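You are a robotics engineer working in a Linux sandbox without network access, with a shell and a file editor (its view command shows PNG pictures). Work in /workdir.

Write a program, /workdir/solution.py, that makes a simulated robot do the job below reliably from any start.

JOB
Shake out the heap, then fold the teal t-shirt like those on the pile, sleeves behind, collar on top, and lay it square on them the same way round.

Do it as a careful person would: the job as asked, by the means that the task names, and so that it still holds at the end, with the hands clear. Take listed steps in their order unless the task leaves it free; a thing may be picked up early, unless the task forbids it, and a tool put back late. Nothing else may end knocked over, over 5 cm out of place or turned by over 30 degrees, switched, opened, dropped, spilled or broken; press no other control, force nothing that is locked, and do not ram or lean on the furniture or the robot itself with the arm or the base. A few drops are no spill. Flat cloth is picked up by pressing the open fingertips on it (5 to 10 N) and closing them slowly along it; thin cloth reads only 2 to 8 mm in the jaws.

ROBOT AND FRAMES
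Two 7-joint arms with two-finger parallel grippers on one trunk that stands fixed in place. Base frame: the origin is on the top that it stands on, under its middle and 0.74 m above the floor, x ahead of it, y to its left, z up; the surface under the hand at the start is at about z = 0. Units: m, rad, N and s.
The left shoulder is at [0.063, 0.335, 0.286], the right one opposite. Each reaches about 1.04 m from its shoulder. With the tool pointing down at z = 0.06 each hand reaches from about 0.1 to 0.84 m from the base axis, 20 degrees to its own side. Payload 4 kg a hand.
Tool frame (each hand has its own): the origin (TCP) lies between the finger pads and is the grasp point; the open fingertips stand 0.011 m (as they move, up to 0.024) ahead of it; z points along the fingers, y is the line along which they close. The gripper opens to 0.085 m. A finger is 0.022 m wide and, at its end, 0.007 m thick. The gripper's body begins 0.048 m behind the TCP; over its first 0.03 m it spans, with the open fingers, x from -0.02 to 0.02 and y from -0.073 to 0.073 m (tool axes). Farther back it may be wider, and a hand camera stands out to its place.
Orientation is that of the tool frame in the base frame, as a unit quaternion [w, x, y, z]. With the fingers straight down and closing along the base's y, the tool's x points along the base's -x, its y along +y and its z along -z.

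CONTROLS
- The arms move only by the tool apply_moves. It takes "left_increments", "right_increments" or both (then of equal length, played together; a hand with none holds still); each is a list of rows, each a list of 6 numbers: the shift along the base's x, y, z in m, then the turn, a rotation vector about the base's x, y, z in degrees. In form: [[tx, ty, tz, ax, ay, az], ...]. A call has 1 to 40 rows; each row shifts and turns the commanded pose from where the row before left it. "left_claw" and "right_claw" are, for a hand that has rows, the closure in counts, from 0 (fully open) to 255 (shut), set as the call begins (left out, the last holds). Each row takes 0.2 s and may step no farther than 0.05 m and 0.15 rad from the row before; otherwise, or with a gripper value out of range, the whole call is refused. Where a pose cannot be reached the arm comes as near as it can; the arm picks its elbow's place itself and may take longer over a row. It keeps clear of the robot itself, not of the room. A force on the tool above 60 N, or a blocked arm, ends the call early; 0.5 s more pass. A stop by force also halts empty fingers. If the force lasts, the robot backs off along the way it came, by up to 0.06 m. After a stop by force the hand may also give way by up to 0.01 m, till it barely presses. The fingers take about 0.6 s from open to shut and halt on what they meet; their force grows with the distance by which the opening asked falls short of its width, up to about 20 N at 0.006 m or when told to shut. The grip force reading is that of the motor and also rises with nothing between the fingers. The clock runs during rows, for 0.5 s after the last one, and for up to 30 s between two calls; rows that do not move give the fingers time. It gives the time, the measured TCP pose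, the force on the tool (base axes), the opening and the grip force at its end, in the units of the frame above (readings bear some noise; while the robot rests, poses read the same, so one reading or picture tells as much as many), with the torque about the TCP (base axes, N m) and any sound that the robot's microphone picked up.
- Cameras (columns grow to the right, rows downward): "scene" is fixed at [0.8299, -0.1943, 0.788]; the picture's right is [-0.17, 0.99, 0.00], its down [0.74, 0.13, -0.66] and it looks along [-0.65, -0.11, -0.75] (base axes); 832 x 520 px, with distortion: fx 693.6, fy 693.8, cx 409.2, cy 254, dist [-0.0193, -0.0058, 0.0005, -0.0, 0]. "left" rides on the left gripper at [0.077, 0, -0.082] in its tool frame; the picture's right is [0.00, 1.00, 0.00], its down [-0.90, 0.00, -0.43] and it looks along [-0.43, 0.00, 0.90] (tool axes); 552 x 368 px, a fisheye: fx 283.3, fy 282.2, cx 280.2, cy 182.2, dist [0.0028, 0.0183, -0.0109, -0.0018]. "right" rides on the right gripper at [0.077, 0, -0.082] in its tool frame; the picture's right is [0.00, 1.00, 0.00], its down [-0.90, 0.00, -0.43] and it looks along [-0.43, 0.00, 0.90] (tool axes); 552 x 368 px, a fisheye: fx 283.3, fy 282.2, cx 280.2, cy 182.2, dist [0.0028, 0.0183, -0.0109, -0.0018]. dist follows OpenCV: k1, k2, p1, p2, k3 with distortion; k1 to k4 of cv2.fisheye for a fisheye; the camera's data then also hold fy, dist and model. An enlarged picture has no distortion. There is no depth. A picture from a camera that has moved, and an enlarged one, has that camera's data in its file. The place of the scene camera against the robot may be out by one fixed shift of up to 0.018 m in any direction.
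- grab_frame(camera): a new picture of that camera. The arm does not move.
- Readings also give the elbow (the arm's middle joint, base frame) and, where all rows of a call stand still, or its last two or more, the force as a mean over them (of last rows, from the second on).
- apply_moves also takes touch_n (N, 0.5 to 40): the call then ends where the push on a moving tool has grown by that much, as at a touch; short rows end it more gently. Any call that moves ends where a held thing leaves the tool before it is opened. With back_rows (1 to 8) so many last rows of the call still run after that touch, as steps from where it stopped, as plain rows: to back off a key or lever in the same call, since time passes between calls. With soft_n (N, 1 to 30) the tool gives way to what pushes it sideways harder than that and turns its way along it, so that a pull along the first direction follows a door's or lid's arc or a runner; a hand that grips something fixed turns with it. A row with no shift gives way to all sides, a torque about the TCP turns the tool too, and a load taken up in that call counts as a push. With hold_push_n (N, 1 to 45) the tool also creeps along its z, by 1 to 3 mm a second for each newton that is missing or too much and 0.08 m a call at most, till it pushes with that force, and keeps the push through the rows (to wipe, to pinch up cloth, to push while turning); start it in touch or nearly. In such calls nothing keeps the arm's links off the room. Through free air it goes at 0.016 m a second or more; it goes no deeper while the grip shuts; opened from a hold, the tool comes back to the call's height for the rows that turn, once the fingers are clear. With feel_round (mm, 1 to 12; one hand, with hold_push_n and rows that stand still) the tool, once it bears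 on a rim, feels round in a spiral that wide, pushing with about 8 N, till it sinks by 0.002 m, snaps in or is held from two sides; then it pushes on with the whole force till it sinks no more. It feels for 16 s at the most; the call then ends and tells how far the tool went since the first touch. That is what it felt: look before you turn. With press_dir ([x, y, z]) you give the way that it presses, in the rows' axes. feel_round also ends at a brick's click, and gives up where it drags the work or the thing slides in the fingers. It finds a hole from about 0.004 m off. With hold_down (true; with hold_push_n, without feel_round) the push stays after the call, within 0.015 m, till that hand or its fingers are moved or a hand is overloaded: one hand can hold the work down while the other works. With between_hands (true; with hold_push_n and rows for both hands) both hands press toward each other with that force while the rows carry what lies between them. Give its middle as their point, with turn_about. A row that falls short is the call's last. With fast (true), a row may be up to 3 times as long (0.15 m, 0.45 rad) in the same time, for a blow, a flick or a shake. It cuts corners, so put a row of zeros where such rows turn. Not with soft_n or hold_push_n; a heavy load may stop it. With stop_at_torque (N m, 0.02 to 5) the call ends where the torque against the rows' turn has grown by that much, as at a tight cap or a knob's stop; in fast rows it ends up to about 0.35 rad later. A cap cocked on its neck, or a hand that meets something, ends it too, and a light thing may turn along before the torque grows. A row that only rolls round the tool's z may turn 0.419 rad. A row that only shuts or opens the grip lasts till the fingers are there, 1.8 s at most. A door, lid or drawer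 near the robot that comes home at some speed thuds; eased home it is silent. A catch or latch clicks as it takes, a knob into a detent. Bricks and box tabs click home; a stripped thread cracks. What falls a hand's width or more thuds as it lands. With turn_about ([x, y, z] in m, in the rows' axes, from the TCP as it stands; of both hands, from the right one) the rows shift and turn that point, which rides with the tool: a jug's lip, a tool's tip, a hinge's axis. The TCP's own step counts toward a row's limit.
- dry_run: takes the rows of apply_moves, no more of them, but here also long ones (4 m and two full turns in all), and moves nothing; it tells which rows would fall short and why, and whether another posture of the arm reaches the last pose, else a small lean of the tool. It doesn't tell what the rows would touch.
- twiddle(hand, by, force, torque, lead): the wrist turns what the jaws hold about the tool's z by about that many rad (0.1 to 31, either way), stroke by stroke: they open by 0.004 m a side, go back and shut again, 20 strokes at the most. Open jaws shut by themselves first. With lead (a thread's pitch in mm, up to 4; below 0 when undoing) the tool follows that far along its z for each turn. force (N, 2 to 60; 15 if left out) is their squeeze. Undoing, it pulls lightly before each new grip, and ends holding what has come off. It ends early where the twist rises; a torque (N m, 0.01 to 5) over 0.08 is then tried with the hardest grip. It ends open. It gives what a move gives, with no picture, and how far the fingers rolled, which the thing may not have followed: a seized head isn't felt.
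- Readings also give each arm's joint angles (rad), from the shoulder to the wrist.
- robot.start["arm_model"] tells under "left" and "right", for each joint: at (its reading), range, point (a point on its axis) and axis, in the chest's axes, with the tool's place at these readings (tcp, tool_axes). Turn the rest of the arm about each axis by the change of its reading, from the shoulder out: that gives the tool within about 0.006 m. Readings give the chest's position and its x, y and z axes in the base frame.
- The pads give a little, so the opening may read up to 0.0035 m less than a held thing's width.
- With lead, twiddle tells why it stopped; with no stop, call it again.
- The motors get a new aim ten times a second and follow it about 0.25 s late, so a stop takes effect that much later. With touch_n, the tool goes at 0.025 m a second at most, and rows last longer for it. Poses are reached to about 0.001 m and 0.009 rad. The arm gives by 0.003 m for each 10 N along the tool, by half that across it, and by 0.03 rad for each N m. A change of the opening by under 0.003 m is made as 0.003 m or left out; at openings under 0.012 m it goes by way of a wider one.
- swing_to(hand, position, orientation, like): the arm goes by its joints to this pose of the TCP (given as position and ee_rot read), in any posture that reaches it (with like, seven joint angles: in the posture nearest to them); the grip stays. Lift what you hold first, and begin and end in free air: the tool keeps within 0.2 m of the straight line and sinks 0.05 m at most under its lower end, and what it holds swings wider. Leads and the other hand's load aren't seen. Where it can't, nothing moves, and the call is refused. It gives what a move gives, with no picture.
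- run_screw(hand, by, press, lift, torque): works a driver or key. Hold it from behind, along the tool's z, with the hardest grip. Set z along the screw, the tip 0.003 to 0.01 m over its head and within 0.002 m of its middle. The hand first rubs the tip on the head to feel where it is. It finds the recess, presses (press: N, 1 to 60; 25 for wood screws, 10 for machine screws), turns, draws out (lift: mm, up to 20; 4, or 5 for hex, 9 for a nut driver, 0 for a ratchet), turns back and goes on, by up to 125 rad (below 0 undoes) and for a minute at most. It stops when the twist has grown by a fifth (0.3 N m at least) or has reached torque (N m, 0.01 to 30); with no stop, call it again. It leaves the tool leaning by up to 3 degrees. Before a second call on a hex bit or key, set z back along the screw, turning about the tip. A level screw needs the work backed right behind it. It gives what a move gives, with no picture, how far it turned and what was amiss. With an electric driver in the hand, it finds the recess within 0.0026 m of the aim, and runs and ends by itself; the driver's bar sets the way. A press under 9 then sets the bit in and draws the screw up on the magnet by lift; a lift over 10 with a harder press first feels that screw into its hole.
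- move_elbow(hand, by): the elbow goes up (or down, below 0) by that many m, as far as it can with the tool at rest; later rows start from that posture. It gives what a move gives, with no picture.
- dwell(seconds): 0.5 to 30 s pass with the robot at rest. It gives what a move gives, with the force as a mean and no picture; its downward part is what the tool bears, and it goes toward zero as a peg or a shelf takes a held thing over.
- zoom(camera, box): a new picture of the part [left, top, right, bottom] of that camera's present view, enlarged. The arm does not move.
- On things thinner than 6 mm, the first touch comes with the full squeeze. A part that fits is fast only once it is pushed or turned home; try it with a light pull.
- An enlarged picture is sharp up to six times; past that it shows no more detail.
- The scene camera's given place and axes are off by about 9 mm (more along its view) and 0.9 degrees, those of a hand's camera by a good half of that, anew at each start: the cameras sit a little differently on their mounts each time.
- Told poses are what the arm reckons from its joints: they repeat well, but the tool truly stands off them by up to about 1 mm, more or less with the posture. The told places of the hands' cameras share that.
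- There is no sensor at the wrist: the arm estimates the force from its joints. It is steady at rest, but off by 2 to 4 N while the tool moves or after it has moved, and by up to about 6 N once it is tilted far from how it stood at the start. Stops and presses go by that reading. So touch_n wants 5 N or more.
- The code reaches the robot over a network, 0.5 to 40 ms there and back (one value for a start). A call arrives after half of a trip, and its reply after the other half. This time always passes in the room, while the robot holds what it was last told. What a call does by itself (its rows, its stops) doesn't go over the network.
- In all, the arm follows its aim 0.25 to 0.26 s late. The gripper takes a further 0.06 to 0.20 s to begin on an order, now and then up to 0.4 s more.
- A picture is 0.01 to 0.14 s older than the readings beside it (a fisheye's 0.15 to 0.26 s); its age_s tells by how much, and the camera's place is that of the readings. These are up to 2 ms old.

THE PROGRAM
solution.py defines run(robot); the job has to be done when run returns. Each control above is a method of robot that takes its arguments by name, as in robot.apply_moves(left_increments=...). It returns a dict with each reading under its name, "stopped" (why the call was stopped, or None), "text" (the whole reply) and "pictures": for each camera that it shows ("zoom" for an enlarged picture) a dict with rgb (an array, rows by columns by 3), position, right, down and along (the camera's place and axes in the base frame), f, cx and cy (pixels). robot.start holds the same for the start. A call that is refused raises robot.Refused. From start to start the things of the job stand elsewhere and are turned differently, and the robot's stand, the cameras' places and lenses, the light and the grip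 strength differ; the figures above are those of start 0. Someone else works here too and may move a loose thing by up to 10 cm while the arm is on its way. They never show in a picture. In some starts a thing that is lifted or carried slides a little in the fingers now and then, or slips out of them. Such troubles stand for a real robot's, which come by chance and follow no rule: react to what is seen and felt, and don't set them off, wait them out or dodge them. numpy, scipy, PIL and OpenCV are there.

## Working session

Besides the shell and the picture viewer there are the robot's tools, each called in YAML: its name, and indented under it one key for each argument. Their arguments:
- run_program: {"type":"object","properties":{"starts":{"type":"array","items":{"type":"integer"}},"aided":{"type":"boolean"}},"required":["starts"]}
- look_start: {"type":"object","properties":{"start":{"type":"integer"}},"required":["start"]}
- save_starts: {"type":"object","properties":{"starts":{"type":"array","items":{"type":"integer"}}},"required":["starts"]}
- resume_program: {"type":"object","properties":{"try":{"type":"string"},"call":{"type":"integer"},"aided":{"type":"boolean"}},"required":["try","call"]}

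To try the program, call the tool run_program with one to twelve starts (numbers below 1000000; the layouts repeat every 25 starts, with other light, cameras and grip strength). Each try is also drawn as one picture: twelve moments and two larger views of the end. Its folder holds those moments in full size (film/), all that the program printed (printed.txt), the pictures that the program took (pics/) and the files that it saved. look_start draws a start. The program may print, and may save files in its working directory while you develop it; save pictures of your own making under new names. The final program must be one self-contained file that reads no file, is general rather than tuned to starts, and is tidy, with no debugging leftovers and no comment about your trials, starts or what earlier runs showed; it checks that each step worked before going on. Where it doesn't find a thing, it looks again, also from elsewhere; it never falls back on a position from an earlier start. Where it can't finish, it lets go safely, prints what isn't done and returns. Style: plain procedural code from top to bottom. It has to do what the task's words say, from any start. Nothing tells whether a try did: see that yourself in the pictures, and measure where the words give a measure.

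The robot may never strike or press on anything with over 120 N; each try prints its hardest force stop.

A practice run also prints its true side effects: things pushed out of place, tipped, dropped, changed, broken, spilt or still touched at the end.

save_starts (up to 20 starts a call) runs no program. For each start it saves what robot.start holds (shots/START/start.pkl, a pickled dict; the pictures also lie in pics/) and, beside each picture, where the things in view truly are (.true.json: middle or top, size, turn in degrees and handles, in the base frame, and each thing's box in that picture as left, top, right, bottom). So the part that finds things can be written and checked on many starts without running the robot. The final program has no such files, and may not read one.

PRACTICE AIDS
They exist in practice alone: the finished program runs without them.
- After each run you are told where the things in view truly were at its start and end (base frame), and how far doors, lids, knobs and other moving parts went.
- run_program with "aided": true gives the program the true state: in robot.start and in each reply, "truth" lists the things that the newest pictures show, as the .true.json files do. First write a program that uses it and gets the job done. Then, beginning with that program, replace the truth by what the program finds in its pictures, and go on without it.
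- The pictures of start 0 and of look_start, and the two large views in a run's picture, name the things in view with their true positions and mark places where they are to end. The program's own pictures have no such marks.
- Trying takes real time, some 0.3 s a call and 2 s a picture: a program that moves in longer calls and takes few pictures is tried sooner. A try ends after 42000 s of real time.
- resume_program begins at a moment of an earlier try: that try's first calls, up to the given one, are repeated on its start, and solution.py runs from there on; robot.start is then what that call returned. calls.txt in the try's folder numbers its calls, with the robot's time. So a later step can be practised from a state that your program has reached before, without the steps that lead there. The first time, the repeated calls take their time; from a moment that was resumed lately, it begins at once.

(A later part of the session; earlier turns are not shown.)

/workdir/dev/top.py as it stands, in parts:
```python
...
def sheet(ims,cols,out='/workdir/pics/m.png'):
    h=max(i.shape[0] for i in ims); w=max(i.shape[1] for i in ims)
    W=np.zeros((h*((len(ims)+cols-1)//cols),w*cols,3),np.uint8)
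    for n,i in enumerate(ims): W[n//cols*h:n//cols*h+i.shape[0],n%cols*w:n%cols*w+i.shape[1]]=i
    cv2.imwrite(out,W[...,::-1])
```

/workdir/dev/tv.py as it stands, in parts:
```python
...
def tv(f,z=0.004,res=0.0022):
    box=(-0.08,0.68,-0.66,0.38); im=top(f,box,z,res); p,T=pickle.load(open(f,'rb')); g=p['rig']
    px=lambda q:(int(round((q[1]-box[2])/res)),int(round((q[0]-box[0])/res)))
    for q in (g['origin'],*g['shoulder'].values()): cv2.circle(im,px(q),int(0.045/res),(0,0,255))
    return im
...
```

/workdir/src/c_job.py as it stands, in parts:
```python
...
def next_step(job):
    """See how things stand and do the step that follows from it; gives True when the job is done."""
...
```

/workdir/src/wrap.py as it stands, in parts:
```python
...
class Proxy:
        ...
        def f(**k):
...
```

```bash
cd /workdir; ls runs/023_start602/*.pkl | xargs -n1 basename | tr '\n' ' '; cat dev/tv.py; cat dev/fin.py; for s in 602 603 606 618 627 628 631 643 652 653 656 668; do echo == $s; grep -E "^P |BLIND|PRINT|!!|find_overhang|lies_square|find_shoulders" runs/023_start$s/log.txt | cut -c1-220; done
```

```text
p001_right_measure_pile.pkl p002_right_measure_pile.pkl p003_right_run.pkl p004_right_run.pkl p005_right_run.pkl p006_right_run.pkl p007_right_survey.pkl p008_right_look_at_heap.pkl p009_scene_shake1.pkl p010_left_shake_out.pkl p011_scene_shake_out1.pkl p012_scene_shake_out2.pkl p013_right_next_step.pkl p014_scene_fold_in_half1.pkl p015_right_fold_in_half1.pkl p016_scene_fold_in_half2.pkl p017_right_fold_in_half2.pkl p018_scene_fold_in_half3.pkl p019_right_fold_in_half3.pkl p020_right_next_step.pkl p021_scene_fold_onto_pile1.pkl p022_scene_fold_onto_pile2.pkl p023_scene_fold_onto_pile3.pkl p024_scene_fold_onto_pile4.pkl p025_right_lies_square.pkl trace.pkl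 import sys,glob; sys.path.insert(0,'/workdir/dev')
from top import *
def tv(f,z=0.004,res=0.0022):
    box=(-0.08,0.68,-0.66,0.38); im=top(f,box,z,res); p,T=pickle.load(open(f,'rb')); g=p['rig']
    px=lambda q:(int(round((q[1]-box[2])/res)),int(round((q[0]-box[0])/res)))
    for q in (g['origin'],*g['shoulder'].values()): cv2.circle(im,px(q),int(0.045/res),(0,0,255))
    return im
if __name__=='__main__':
    sheet([tv(f) for a in sys.argv[2:] for f in sorted(glob.glob('/workdir/runs/'+a+'*.pkl'))],int(sys.argv[1]))
import sys,glob; sys.path.insert(0,'/workdir/dev')
from top import *
ims=[]
for d in sorted(sum([glob.glob('/workdir/runs/'+a+'*') for a in sys.argv[1:]],[])):
    f=sorted(glob.glob(d+'/p*lies_square.pkl'))
    if not f: continue
    p,T=pickle.load(open(f[-1],'rb')); y=0.12
    if T:
        s=[t for t in T if 'neck' in t][0]; P=max([t for t in T if 'size' in t and 'folded' in t['name']],key=lambda t:t['centre'][2]); y=P['centre'][1]
        R=RZ(P['yaw']-90)[:2,:2]; loc=lambda q:(np.array(q)[...,:2]-P['centre'][:2])@R
        print(d[-12:],'top',s['top_z'],'neck',loc(s['neck']),'corners',loc(s['corners']).ravel(),'hem',loc(s['own_corners'][:2]).ravel())
    ims.append(top(f[-1],(0.13,0.61,y-0.19,y+0.19),0.05,0.00125))
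sheet(ims,6)
== 602
P {'aside': 0.03, 'step': 0.03, 'tilt': -25, 'over': 0.06, 'clear': 0.08, 'out': 0, 'up': 0, 'gap': 3, 'line': -72}
  -> find_shoulders {'left': [0.4864, -0.2877, -58.4842], 'right': [0.141, -0.076, -5.0141]}
  -> find_overhang {'fold': [0.4845, 0.0879], 'yaw': 1.8427, 'length': 0.346, 'skew': 0}
[2438s t=205.3 c113]  look_down<lies_square | l [ 0.68  -0.42   0.325] F[-1 -1  1] g85.2/0 q[ 1.  -0.6 -1.6  1.6 -0.6  1.6  0.1] | r [0.351 0.155 0.443] F[2 2 1] g85.2/0 q[ 0.3 -0.7 -1.8  0.6 -0.8  1.9 -0.4]
[2439s t=206.4 c114] dwell look_down<lies_square | l [ 0.681 -0.419  0.325] F[-1 -1  0] g85.2/0 q[ 1.  -0.6 -1.6  1.6 -0.6  1.6  0.1] | r [0.351 0.155 0.443] F[2 1 1] g85.2/0 q[ 0.3 -0.7 -1.8  0.6 -0.8  1.9 -0.4]
   p025_right_lies_square call 115
  -> lies_square True
PRINT The shirt lies folded on the pile.
== 603
P {'aside': 0.03, 'step': 0.03, 'tilt': -25, 'over': 0.06, 'clear': 0.08, 'out': 0.07, 'up': 0, 'gap': 3, 'line': -72}
  -> find_shoulders {'left': [0.4609, -0.3152, -63.42], 'right': [0.1373, -0.078, -4.8462]}
  -> find_overhang {'fold': [0.5218, 0.1216], 'yaw': 0.7542, 'length': 0.3123, 'skew': 0}
BLIND
[2477s t=212.4 c118]  look_down<lies_square | l [ 0.679 -0.443  0.324] F[-2 -2 -1] g85.3/0 q[ 1.  -0.5 -1.6  1.6 -0.5  1.5  0.1] | r [0.35  0.172 0.444] F[0 0 2] g84.8/0 q[ 0.3 -0.6 -2.2  0.7 -0.5  1.8 -0.5]
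[2477s t=213.4 c119] dwell look_down<lies_square | l [ 0.679 -0.443  0.324] F[-1 -2  0] g85.3/0 q[ 1.  -0.5 -1.6  1.6 -0.5  1.5  0.1] | r [0.35  0.171 0.444] F[0 0 1] g84.8/0 q[ 0.3 -0.6 -2.2  0.7 -0.5  1.8 -0.5]
   p027_right_lies_square call 120
  -> lies_square True
PRINT The shirt lies folded on the pile.
== 606
P {'aside': 0.03, 'step': 0.03, 'tilt': -25, 'over': 0.06, 'clear': 0.08, 'out': 0, 'up': 0, 'gap': 3, 'line': -72}
  -> find_shoulders {'left': [0.4766, -0.3018, -56.7942], 'right': [0.1258, -0.102, 2.4247]}
  -> find_overhang {'fold': [0.4902, 0.0787], 'yaw': 0.4099, 'length': 0.3324, 'skew': 0}
BLIND
[2469s t=196.7 c111]  look_down<lies_square | l [ 0.681 -0.428  0.325] F[0 0 0] g85.3/0 q[ 1.  -0.5 -1.6  1.6 -0.5  1.6  0.1] | r [0.35  0.142 0.443] F[0 0 0] g85.3/0 q[ 0.3 -0.6 -2.2  0.7 -0.4  1.8 -0.4]
[2470s t=197.7 c112] dwell look_down<lies_square | l [ 0.681 -0.428  0.325] F[0 1 0] g85.3/0 q[ 1.  -0.5 -1.6  1.6 -0.5  1.6  0.1] | r [0.35  0.142 0.443] F[0 0 0] g85.3/0 q[ 0.3 -0.6 -2.2  0.7 -0.4  1.8 -0.4]
   p025_right_lies_square call 113
  -> lies_square True
PRINT The shirt lies folded on the pile.
== 618
P {'aside': 0.03, 'step': 0.03, 'tilt': -25, 'over': 0.06, 'clear': 0.08, 'out': 0.07, 'up': 0, 'gap': 3, 'line': -72}
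  -> find_shoulders {'left': [0.4843, -0.2814, -55.7065], 'right': [0.1307, -0.088, 0.0001]}
  -> find_overhang {'fold': [0.5045, 0.0769], 'yaw': -1.0679, 'length': 0.3271, 'skew': 0}
BLIND
[2628s t=206.7 c112]  look_down<lies_square | l [ 0.68  -0.437  0.324] F[-1  0 -1] g85.1/0 q[ 1.  -0.5 -1.6  1.6 -0.5  1.6  0.1] | r [0.35  0.143 0.444] F[0 0 1] g85.1/0 q[ 0.4 -0.7 -1.9  0.8 -0.6  1.8 -0.3]
[2629s t=207.7 c113] dwell look_down<lies_square | l [ 0.68  -0.437  0.324] F[-1  0 -1] g85.1/0 q[ 1.  -0.5 -1.6  1.6 -0.5  1.6  0.1] | r [0.35  0.144 0.443] F[1 0 1] g85.1/0 q[ 0.4 -0.7 -1.9  0.8 -0.6  1.8 -0.3]
   p025_right_lies_square call 114
  -> lies_square True
PRINT The shirt lies folded on the pile.
== 627
P {'aside': 0.03, 'step': 0.03, 'tilt': -25, 'over': 0.06, 'clear': 0.08, 'out': 0, 'up': 0.06, 'gap': 3, 'line': -72}
  -> find_shoulders {'left': [0.4559, -0.3573, -65.6814], 'right': [0.1399, -0.0985, -13.3841]}
  -> find_overhang {'fold': [0.4908, 0.0926], 'yaw': 3.7298, 'length': 0.3332, 'skew': 0}
BLIND
[2321s t=203.1 c118]  look_down<lies_square | l [ 0.68  -0.425  0.324] F[0 0 0] g85.3/0 q[ 1.  -0.5 -1.6  1.6 -0.5  1.5  0.1] | r [0.35  0.152 0.444] F[-1 -1  2] g85.3/0 q[ 0.2 -0.6 -2.2  0.7 -0.4  1.8 -0.4]
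[2322s t=204.2 c119] dwell look_down<lies_square | l [ 0.681 -0.424  0.324] F[0 0 0] g85.3/0 q[ 1.  -0.5 -1.6  1.6 -0.5  1.5  0.1] | r [0.35  0.152 0.444] F[-1 -1  2] g85.3/0 q[ 0.2 -0.6 -2.2  0.7 -0.4  1.8 -0.4]
   p027_right_lies_square call 120
  -> lies_square False
PRINT The shirt lies folded on the pile.
== 628
P {'aside': 0.03, 'step': 0.03, 'tilt': -25, 'over': 0.06, 'clear': 0.11, 'out': 0, 'up': 0, 'gap': 2, 'line': -72}
  -> find_shoulders {'left': [0.4672, -0.328, -60.1434], 'right': [0.1295, -0.106, 0.0]}
  -> find_overhang {'fold': [0.5199, 0.1044], 'yaw': 1.0431, 'length': 0.341, 'skew': 0}
[2556s t=220.5 c121]  look_down<lies_square | l [ 0.68  -0.443  0.324] F[-1  0  0] g85.2/0 q[ 1.  -0.5 -1.6  1.6 -0.5  1.5  0.1] | r [0.351 0.17  0.443] F[1 2 0] g85.2/0 q[ 0.4 -0.7 -1.8  0.7 -0.8  1.9 -0.4]
[2556s t=221.5 c122] dwell look_down<lies_square | l [ 0.68  -0.442  0.324] F[-1  0  0] g85.2/0 q[ 1.  -0.5 -1.7  1.6 -0.5  1.5  0.1] | r [0.35  0.17  0.443] F[1 1 0] g85.2/0 q[ 0.4 -0.7 -1.8  0.7 -0.8  1.9 -0.4]
   p027_right_lies_square call 123
  -> lies_square False
PRINT The shirt lies folded on the pile.
== 631
P {'aside': 0.03, 'step': 0.03, 'tilt': -25, 'over': 0.06, 'clear': 0.08, 'out': 0, 'up': 0.06, 'gap': 3, 'line': -72}
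  -> find_shoulders {'left': [0.446, -0.3676, -70.5316], 'right': [0.141, -0.104, -7.3822]}
  -> find_overhang {'fold': [0.493, 0.078], 'yaw': 0.9474, 'length': 0.3368, 'skew': 0}
BLIND
[2445s t=197.6 c111]  look_down<lies_square | l [ 0.681 -0.428  0.324] F[1 1 0] g85.0/0 q[ 1.  -0.5 -1.6  1.6 -0.5  1.5  0.1] | r [0.351 0.143 0.443] F[0 0 1] g84.6/0 q[ 0.3 -0.6 -2.2  0.7 -0.5  1.8 -0.4]
[2446s t=198.6 c112] dwell look_down<lies_square | l [ 0.681 -0.428  0.323] F[ 1  1 -1] g85.0/0 q[ 1.  -0.5 -1.6  1.6 -0.5  1.5  0.1] | r [0.351 0.143 0.443] F[ 0 -1  1] g84.6/0 q[ 0.3 -0.6 -2.2  0.7 -0.5  1.8 -0.4]
   p025_right_lies_square call 113
  -> lies_square True
PRINT The shirt lies folded on the pile.
== 643
P {'aside': 0.03, 'step': 0.03, 'tilt': -25, 'over': 0.06, 'clear': 0.11, 'out': 0, 'up': 0, 'gap': 2, 'line': -72}
  -> find_shoulders {'left': [0.492, -0.3331, -56.376], 'right': [0.1403, -0.1239, -4.8112]}
  -> find_overhang {'fold': [0.5018, 0.0874], 'yaw': 4.3947, 'length': 0.3315, 'skew': 0}
BLIND
[2501s t=214.4 c115]  look_down<lies_square | l [ 0.68  -0.435  0.323] F[-1  1 -2] g85.3/0 q[ 1.  -0.5 -1.6  1.6 -0.5  1.5  0.1] | r [0.351 0.142 0.444] F[ 0 -2 -2] g85.3/0 q[ 0.4 -0.7 -1.8  0.8 -0.7  1.9 -0.3]
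[2502s t=215.4 c116] dwell look_down<lies_square | l [ 0.681 -0.435  0.324] F[-1  0 -2] g85.3/0 q[ 1.  -0.5 -1.6  1.6 -0.5  1.5  0.1] | r [0.35  0.142 0.444] F[-1 -2 -2] g84.7/0 q[ 0.4 -0.7 -1.8  0.8 -0.7  1.9 -0.3]
   p025_right_lies_square call 117
  -> lies_square False
PRINT The shirt lies folded on the pile.
== 652
P {'aside': 0.03, 'step': 0.03, 'tilt': -25, 'over': 0.06, 'clear': 0.08, 'out': 0, 'up': -0.08, 'gap': 3, 'line': -72}
  -> find_shoulders {'left': [0.4927, -0.2707, -53.5958], 'right': [0.1416, -0.076, 0.0]}
  -> find_overhang {'fold': [0.5164, 0.0871], 'yaw': -0.5153, 'length': 0.3323, 'skew': 0}
BLIND
[2482s t=206.1 c112]  look_down<lies_square | l [ 0.681 -0.425  0.326] F[ 1 -1  0] g84.6/0 q[ 1.  -0.6 -1.6  1.6 -0.6  1.6  0.1] | r [0.351 0.152 0.444] F[0 0 1] g85.0/0 q[ 0.3 -0.6 -2.1  0.7 -0.5  1.8 -0.4]
[2483s t=207.1 c113] dwell look_down<lies_square | l [ 0.681 -0.425  0.326] F[ 1 -1  0] g84.6/0 q[ 1.  -0.6 -1.6  1.6 -0.6  1.6  0.1] | r [0.351 0.152 0.444] F[0 0 1] g85.0/0 q[ 0.3 -0.6 -2.1  0.7 -0.5  1.8 -0.4]
   p025_right_lies_square call 114
  -> lies_square False
PRINT The shirt lies folded on the pile.
== 653
P {'aside': 0.03, 'step': 0.03, 'tilt': -25, 'over': 0.06, 'clear': 0.1, 'out': 0.07, 'up': 0.03, 'gap': 3, 'line': -82}
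  -> find_shoulders None
PRINT dev time limit
== 656
P {'aside': 0.03, 'step': 0.03, 'tilt': -25, 'over': 0.06, 'clear': 0.08, 'out': 0, 'up': -0.08, 'gap': 3, 'line': -72}
  -> find_shoulders {'left': [0.4992, -0.2707, -50.2833], 'right': [0.137, -0.0871, 1.1068]}
  -> find_overhang {'fold': [0.4964, 0.0996], 'yaw': 2.1872, 'length': 0.3217, 'skew': 0}
BLIND
[2358s t=198.7 c111]  look_down<lies_square | l [ 0.682 -0.424  0.323] F[1 0 0] g85.3/0 q[ 1.  -0.6 -1.6  1.6 -0.6  1.6  0.1] | r [0.351 0.143 0.444] F[-1 -2 -2] g85.3/0 q[ 0.3 -0.6 -2.2  0.7 -0.5  1.8 -0.4]
[2359s t=199.7 c112] dwell look_down<lies_square | l [ 0.682 -0.424  0.323] F[1 0 0] g85.3/0 q[ 1.  -0.6 -1.6  1.6 -0.6  1.6  0.1] | r [0.351 0.143 0.444] F[-1 -2 -2] g85.3/0 q[ 0.3 -0.6 -2.2  0.7 -0.5  1.8 -0.4]
   p025_right_lies_square call 113
  -> lies_square True
PRINT The shirt lies folded on the pile.
== 668
P {'aside': 0.03, 'step': 0.03, 'tilt': -25, 'over': 0.06, 'clear': 0.1, 'out': 0.07, 'up': 0.03, 'gap': 3, 'line': -82}
  -> find_shoulders None
PRINT dev time limit
```

```bash
cd /workdir && python3 dev/fin.py 023 && cp pics/m.png pics/m1.png && python3 - <<'E'
import sys,glob; sys.path.insert(0,'/workdir/dev')
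from tv import *
fs=[sorted(glob.glob(d+'/p*next_step.pkl')) for d in sorted(glob.glob('/workdir/runs/023_*'))]
sheet([tv(f[0]) for f in fs],4)
import shutil; shutil.copy('pics/m.png','pics/m2.png')
sheet([tv(f[1],0.04) for f in fs if len(f)>1],4)
E
```

```text
023_start602 top 0.085 neck [-0.155  0.013] corners [ 0.171 -0.129  0.195  0.139 -0.142  0.149 -0.134 -0.13 ] hem [-0.128 -0.032 -0.083  0.029]
023_start603 top 0.085 neck [-0.164  0.017] corners [ 0.157 -0.13   0.18   0.136 -0.144  0.151 -0.171 -0.122] hem [-0.182 -0.06  -0.132  0.027]
023_start606 top 0.105 neck [-0.088 -0.002] corners [ 0.155 -0.134  0.154  0.154 -0.123  0.13  -0.159 -0.109] hem [-0.135 -0.019 -0.068 -0.006]
023_start618 top 0.083 neck [-0.181  0.009] corners [ 0.145 -0.123  0.161  0.136 -0.158  0.154 -0.159 -0.125] hem [-0.151 -0.027 -0.144  0.047]
023_start627 top 0.085 neck [-0.183 -0.002] corners [ 0.148 -0.139  0.163  0.138 -0.165  0.153 -0.16  -0.139] hem [-0.172 -0.079 -0.124  0.028]
023_start628 top 0.078 neck [-0.122  0.016] corners [ 0.171 -0.133  0.2    0.146 -0.129  0.156 -0.143 -0.121] hem [-0.15  -0.04  -0.089  0.045]
023_start631 top 0.086 neck [-0.111  0.013] corners [ 0.184  0.124 -0.125  0.152 -0.135 -0.129  0.153 -0.136] hem [-0.15  -0.02  -0.103  0.046]
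023_start643 top 0.089 neck [-0.182  0.009] corners [ 0.163 -0.127  0.166  0.129 -0.165  0.152 -0.157 -0.13 ] hem [-0.163 -0.057 -0.12   0.026]
023_start652 top 0.086 neck [-0.171  0.005] corners [ 0.172 -0.124  0.178  0.139 -0.144  0.152 -0.145 -0.134] hem [-0.155 -0.054 -0.124  0.052]
023_start656 top 0.098 neck [-0.177 -0.   ] corners [ 0.161 -0.138  0.157  0.122 -0.155  0.152 -0.146 -0.136] hem [-0.141 -0.039 -0.136  0.045]
```

View /workdir/pics/m1.png

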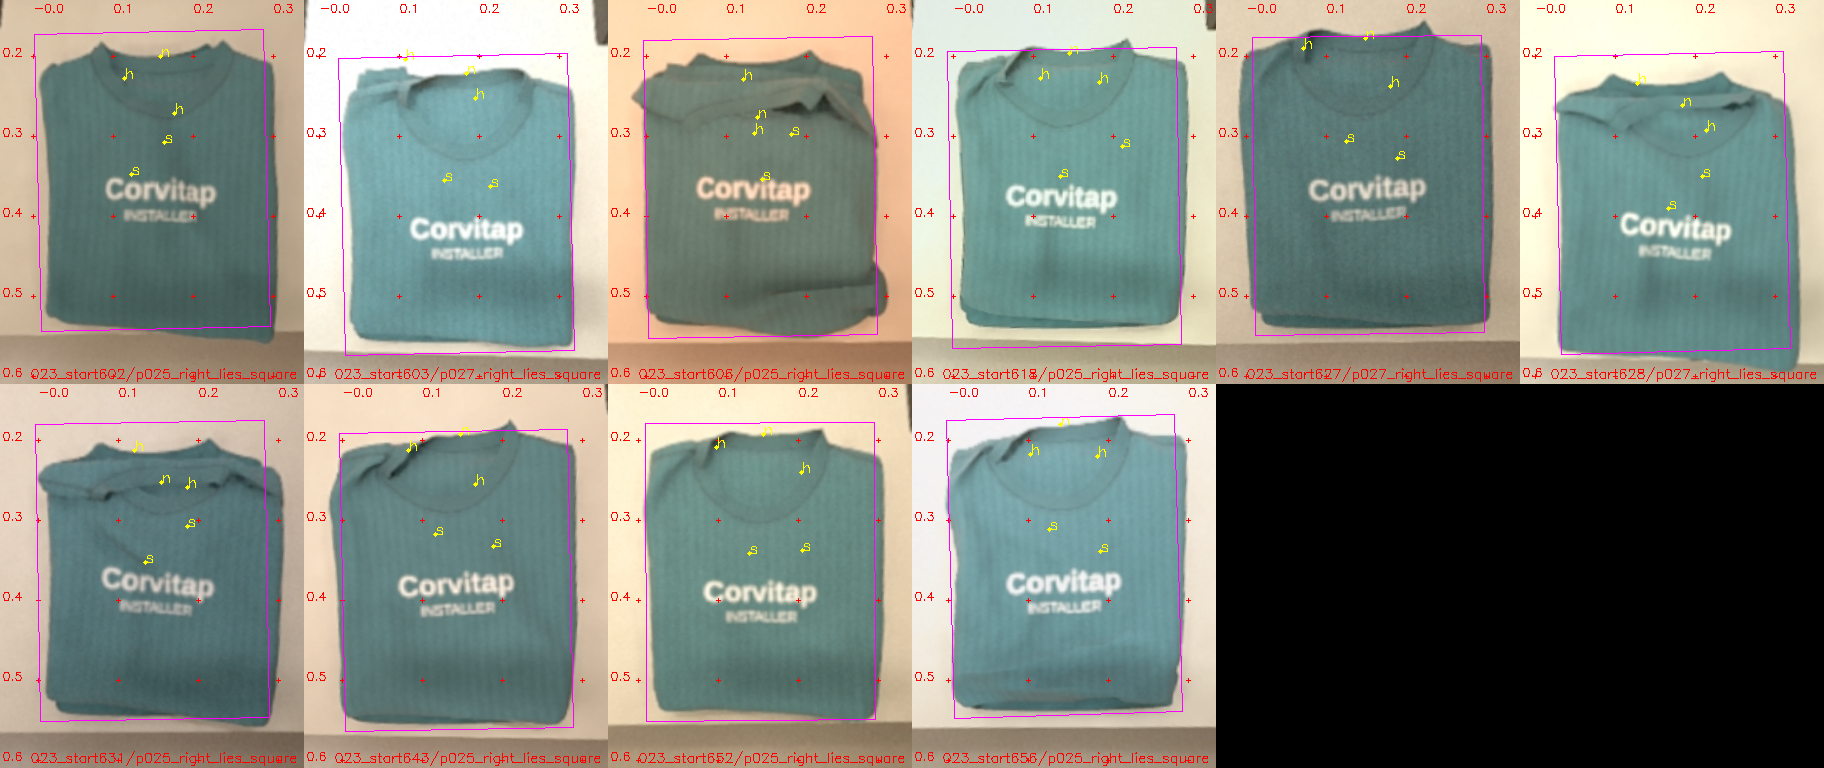

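View /workdir/pics/m2.png

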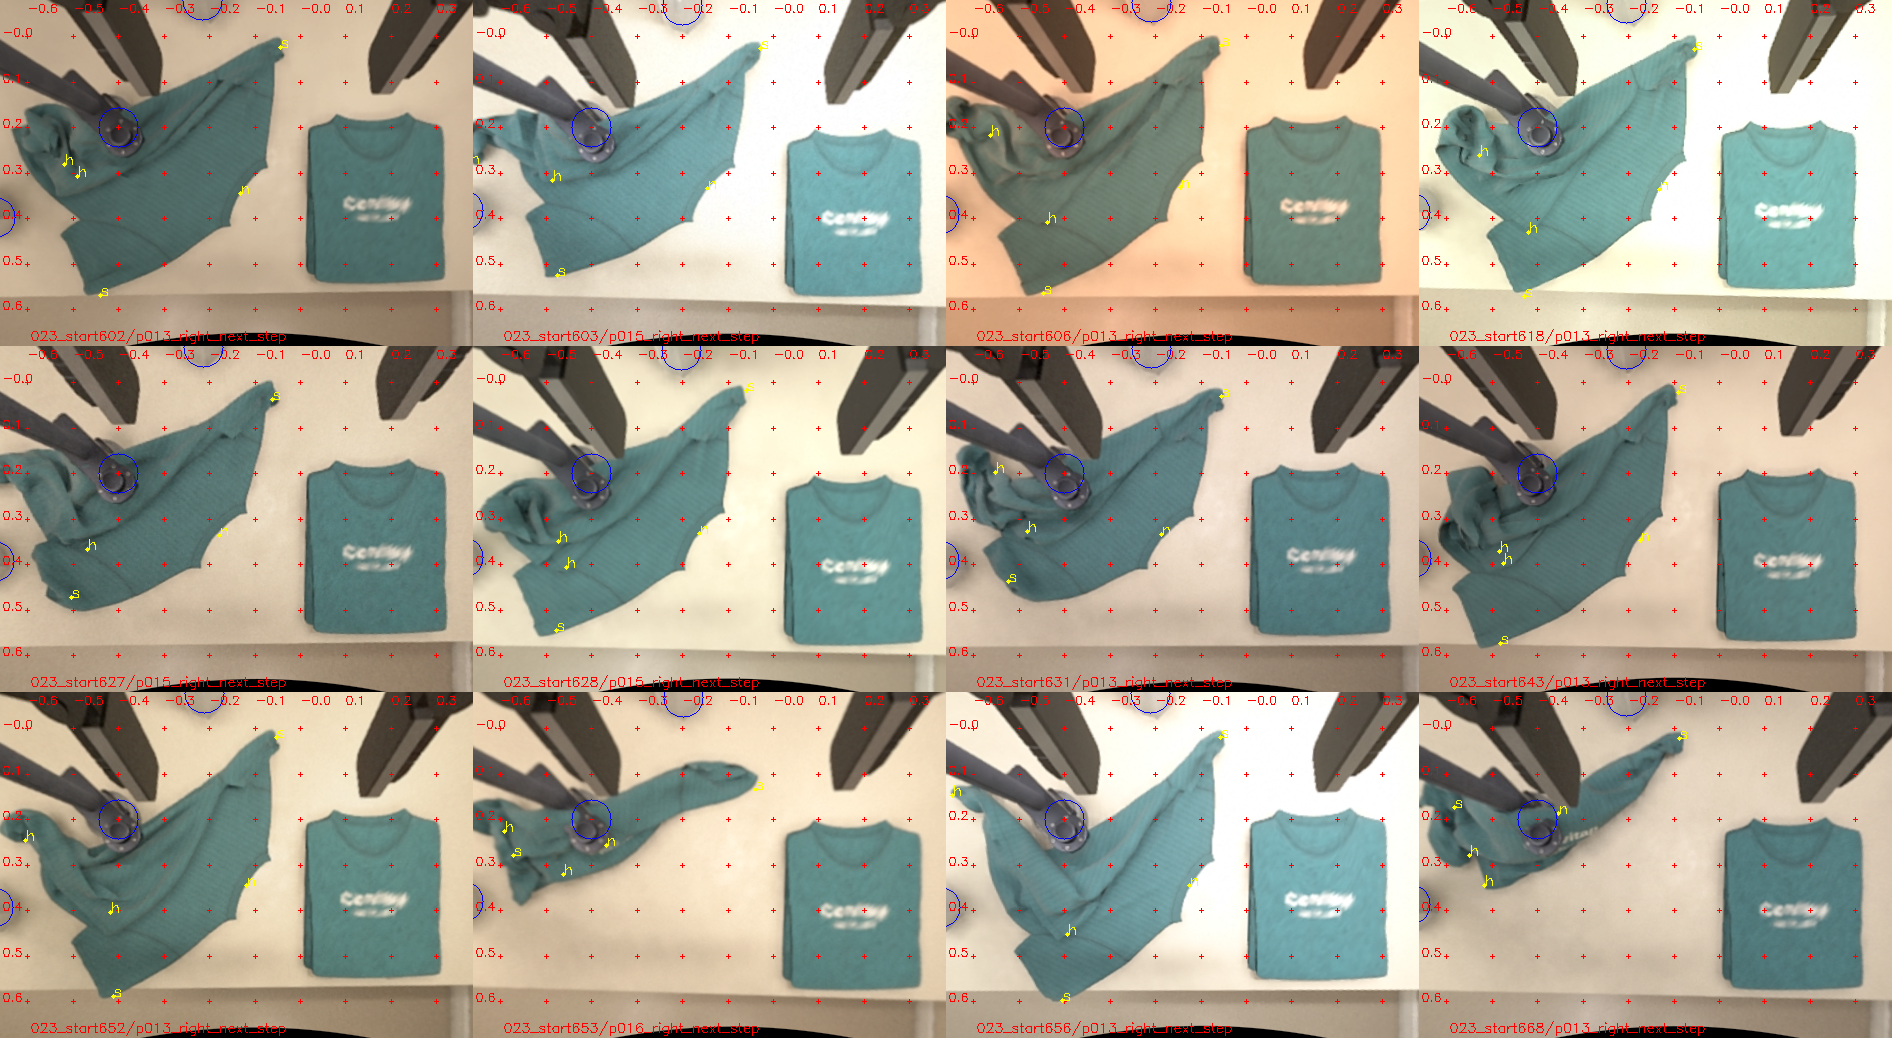

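View /workdir/pics/m.png

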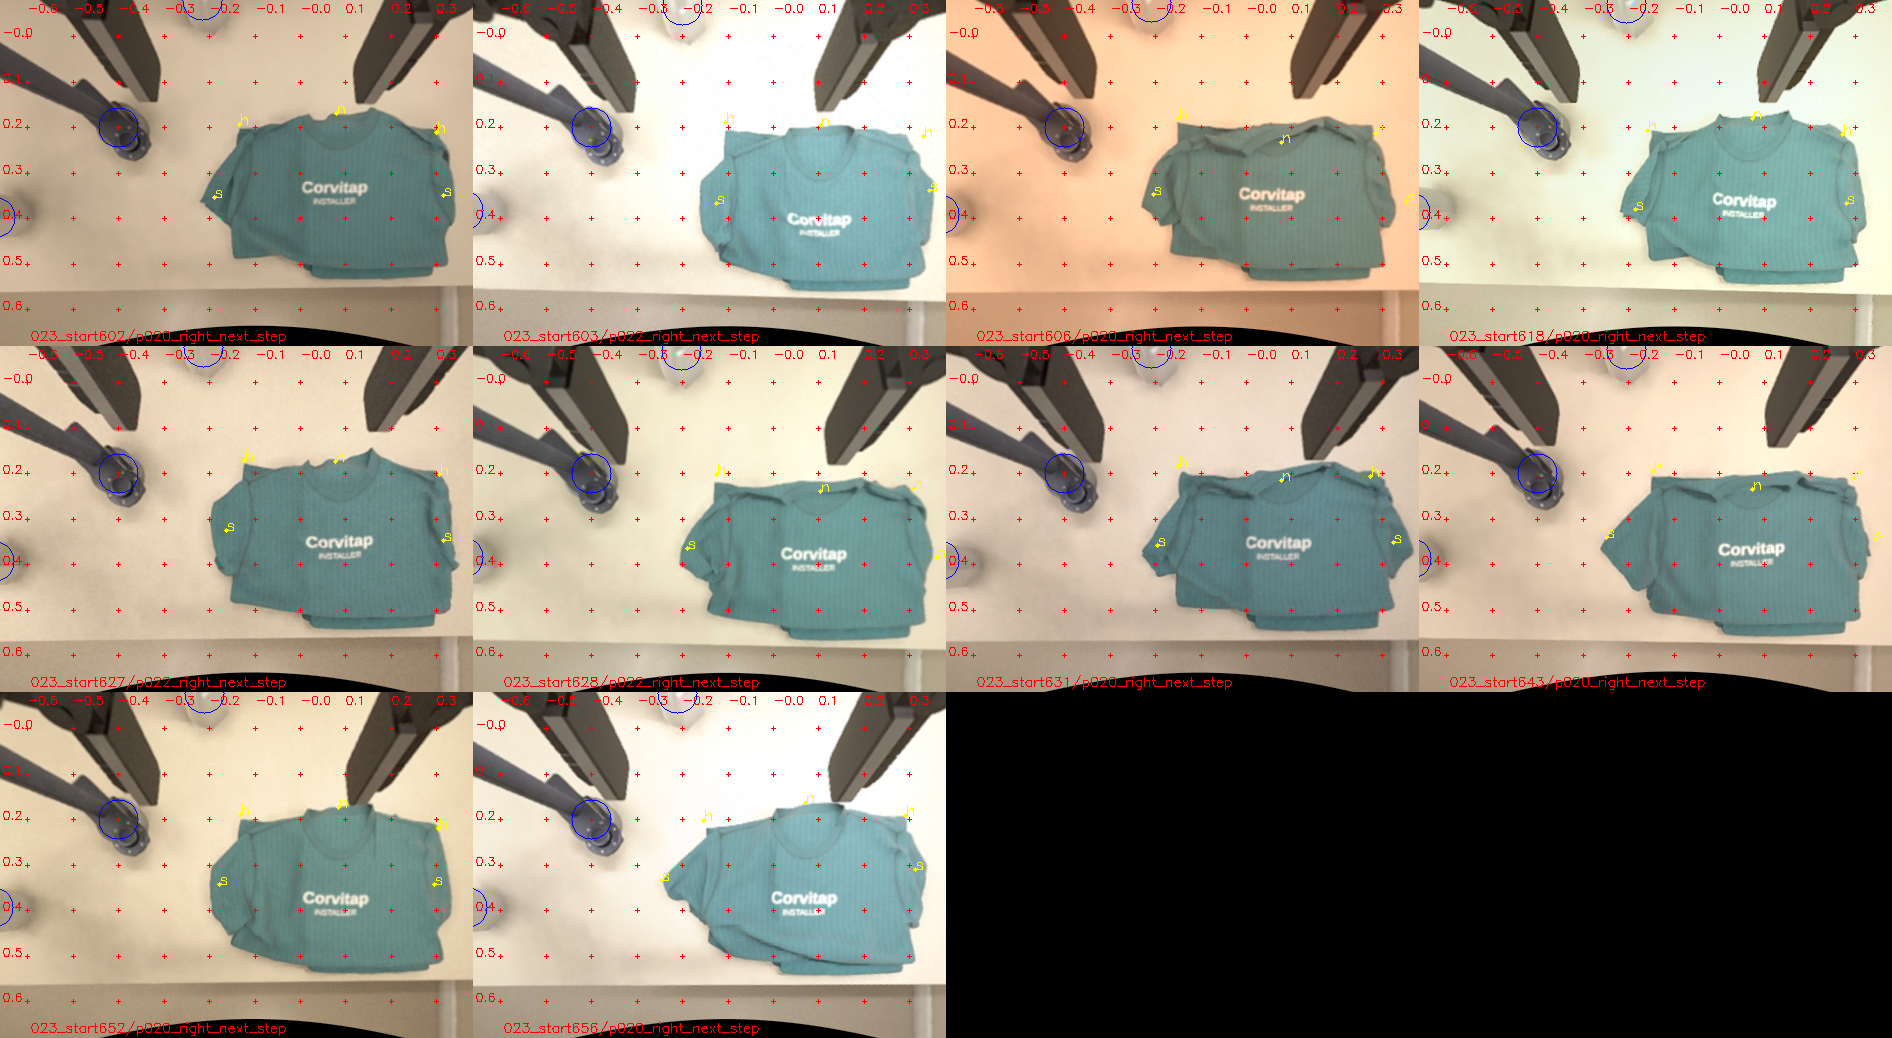

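```bash
cd /workdir && cat dev/raw.py; python3 dev/raw.py 3 620 "023_start602/p*scene_fold_in_half" "023_start606/p*scene_fold_in_half" "023_start628/p*scene_fold_in_half"; cp pics/m.png pics/m1.png;  python3 dev/raw.py 3 552 "023_start602/p*right_fold_in_half" "023_start606/p*right_fold_in_half" "023_start628/p*right_fold_in_half"; grep -E "fold_in_half" runs/023_start606/log.txt | cut -c1-230 | tail -12
```

```text
import sys,glob,pickle; sys.path.insert(0,'/workdir/dev')
from top import *
cols,w=int(sys.argv[1]),int(sys.argv[2]); ims=[]
for a in sys.argv[3:]:
    for f in sorted(glob.glob('/workdir/runs/'+a+'*.pkl')):
        p,T=pickle.load(open(f,'rb')); im=p['rgb']
        im=cv2.resize(np.clip(255*(im/255.)**0.75,0,255).astype(np.uint8),(w,int(w*im.shape[0]/im.shape[1])),interpolation=cv2.INTER_AREA)
        cv2.putText(im,'/'.join(f.split('/')[-2:])[:-4],(3,12),0,0.4,(255,0,0)); ims.append(im)
sheet(ims,cols)
[1531s t=139.3 c74]  pinch<fold_in_half | l [ 0.475 -0.301  0.026] F[0 0 9] g3.6/9 q[ 0.  -0.9 -2.1  2.1 -1.1  0.8  0.2] | r [ 0.129 -0.103  0.027] F[ 1  2 12] g4.7/9 q[ 0.1 -0.6 -2.4  2.5 -1.   0.5  0.7]
[1628s t=144.8 c76]  fold_in_half<next_step | l [ 0.217 -0.114  0.665] F[-2 -1 -4] g3.6/8 q[-0.4 -0.6 -1.8  0.5 -0.2  1.6  0.5] | r [0.179 0.295 0.664] F[ 1  0 -2] g3.9/6 q[ 1.  -0.8 -1.2  0.4 -0.6  1.7 -2.3]
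   p014_scene_fold_in_half1 call 77
   p015_right_fold_in_half1 call 78
[1639s t=145.5 c79]  set_jaws<fold_in_half | l [ 0.217 -0.114  0.664] F[-2 -1 -3] g3.6/8 q[-0.4 -0.6 -1.8  0.5 -0.2  1.6  0.5] | r [0.179 0.295 0.664] F[ 1  0 -2] g3.9/6 q[ 1.  -0.7 -1.2  0.4 -0.6  1.7 -2.3]
[1684s t=148.7 c80]  fold_in_half<next_step | l [ 0.565 -0.145  0.376] F[-1 -3 -1] g3.1/7 q[ 0.2 -0.5 -2.   1.4 -0.7  1.2  0.2] | r [0.551 0.27  0.371] F[ 2 -2 -1] g3.9/7 q[ 0.3 -1.1 -1.5  0.4 -0.9  1.4 -2.1]
   p016_scene_fold_in_half2 call 81
   p017_right_fold_in_half2 call 82
[1740s t=151.9 c83]  fold_in_half<next_step | l [ 0.239 -0.134  0.07 ] F[-1  0  0] g3.1/8 q[-0.6 -1.1 -2.1  1.3 -0.8  1.3  0.4] | r [0.238 0.268 0.073] F[1 1 3] g3.6/5 q[ 0.7 -1.2 -1.8  1.3 -1.1  1.4 -2.2]
   p018_scene_fold_in_half3 call 84
   p019_right_fold_in_half3 call 85
[1794s t=155.1 c87]  let_go<fold_in_half | l [ 0.242 -0.134  0.174] F[-2  0  0] g35.1/0 q[-0.5 -1.  -2.   1.2 -0.7  1.4  0.3] | r [0.238 0.268 0.173] F[ 0 -1  1] g34.8/0 q[ 0.7 -1.1 -1.8  1.2 -1.   1.6 -2.3]
```

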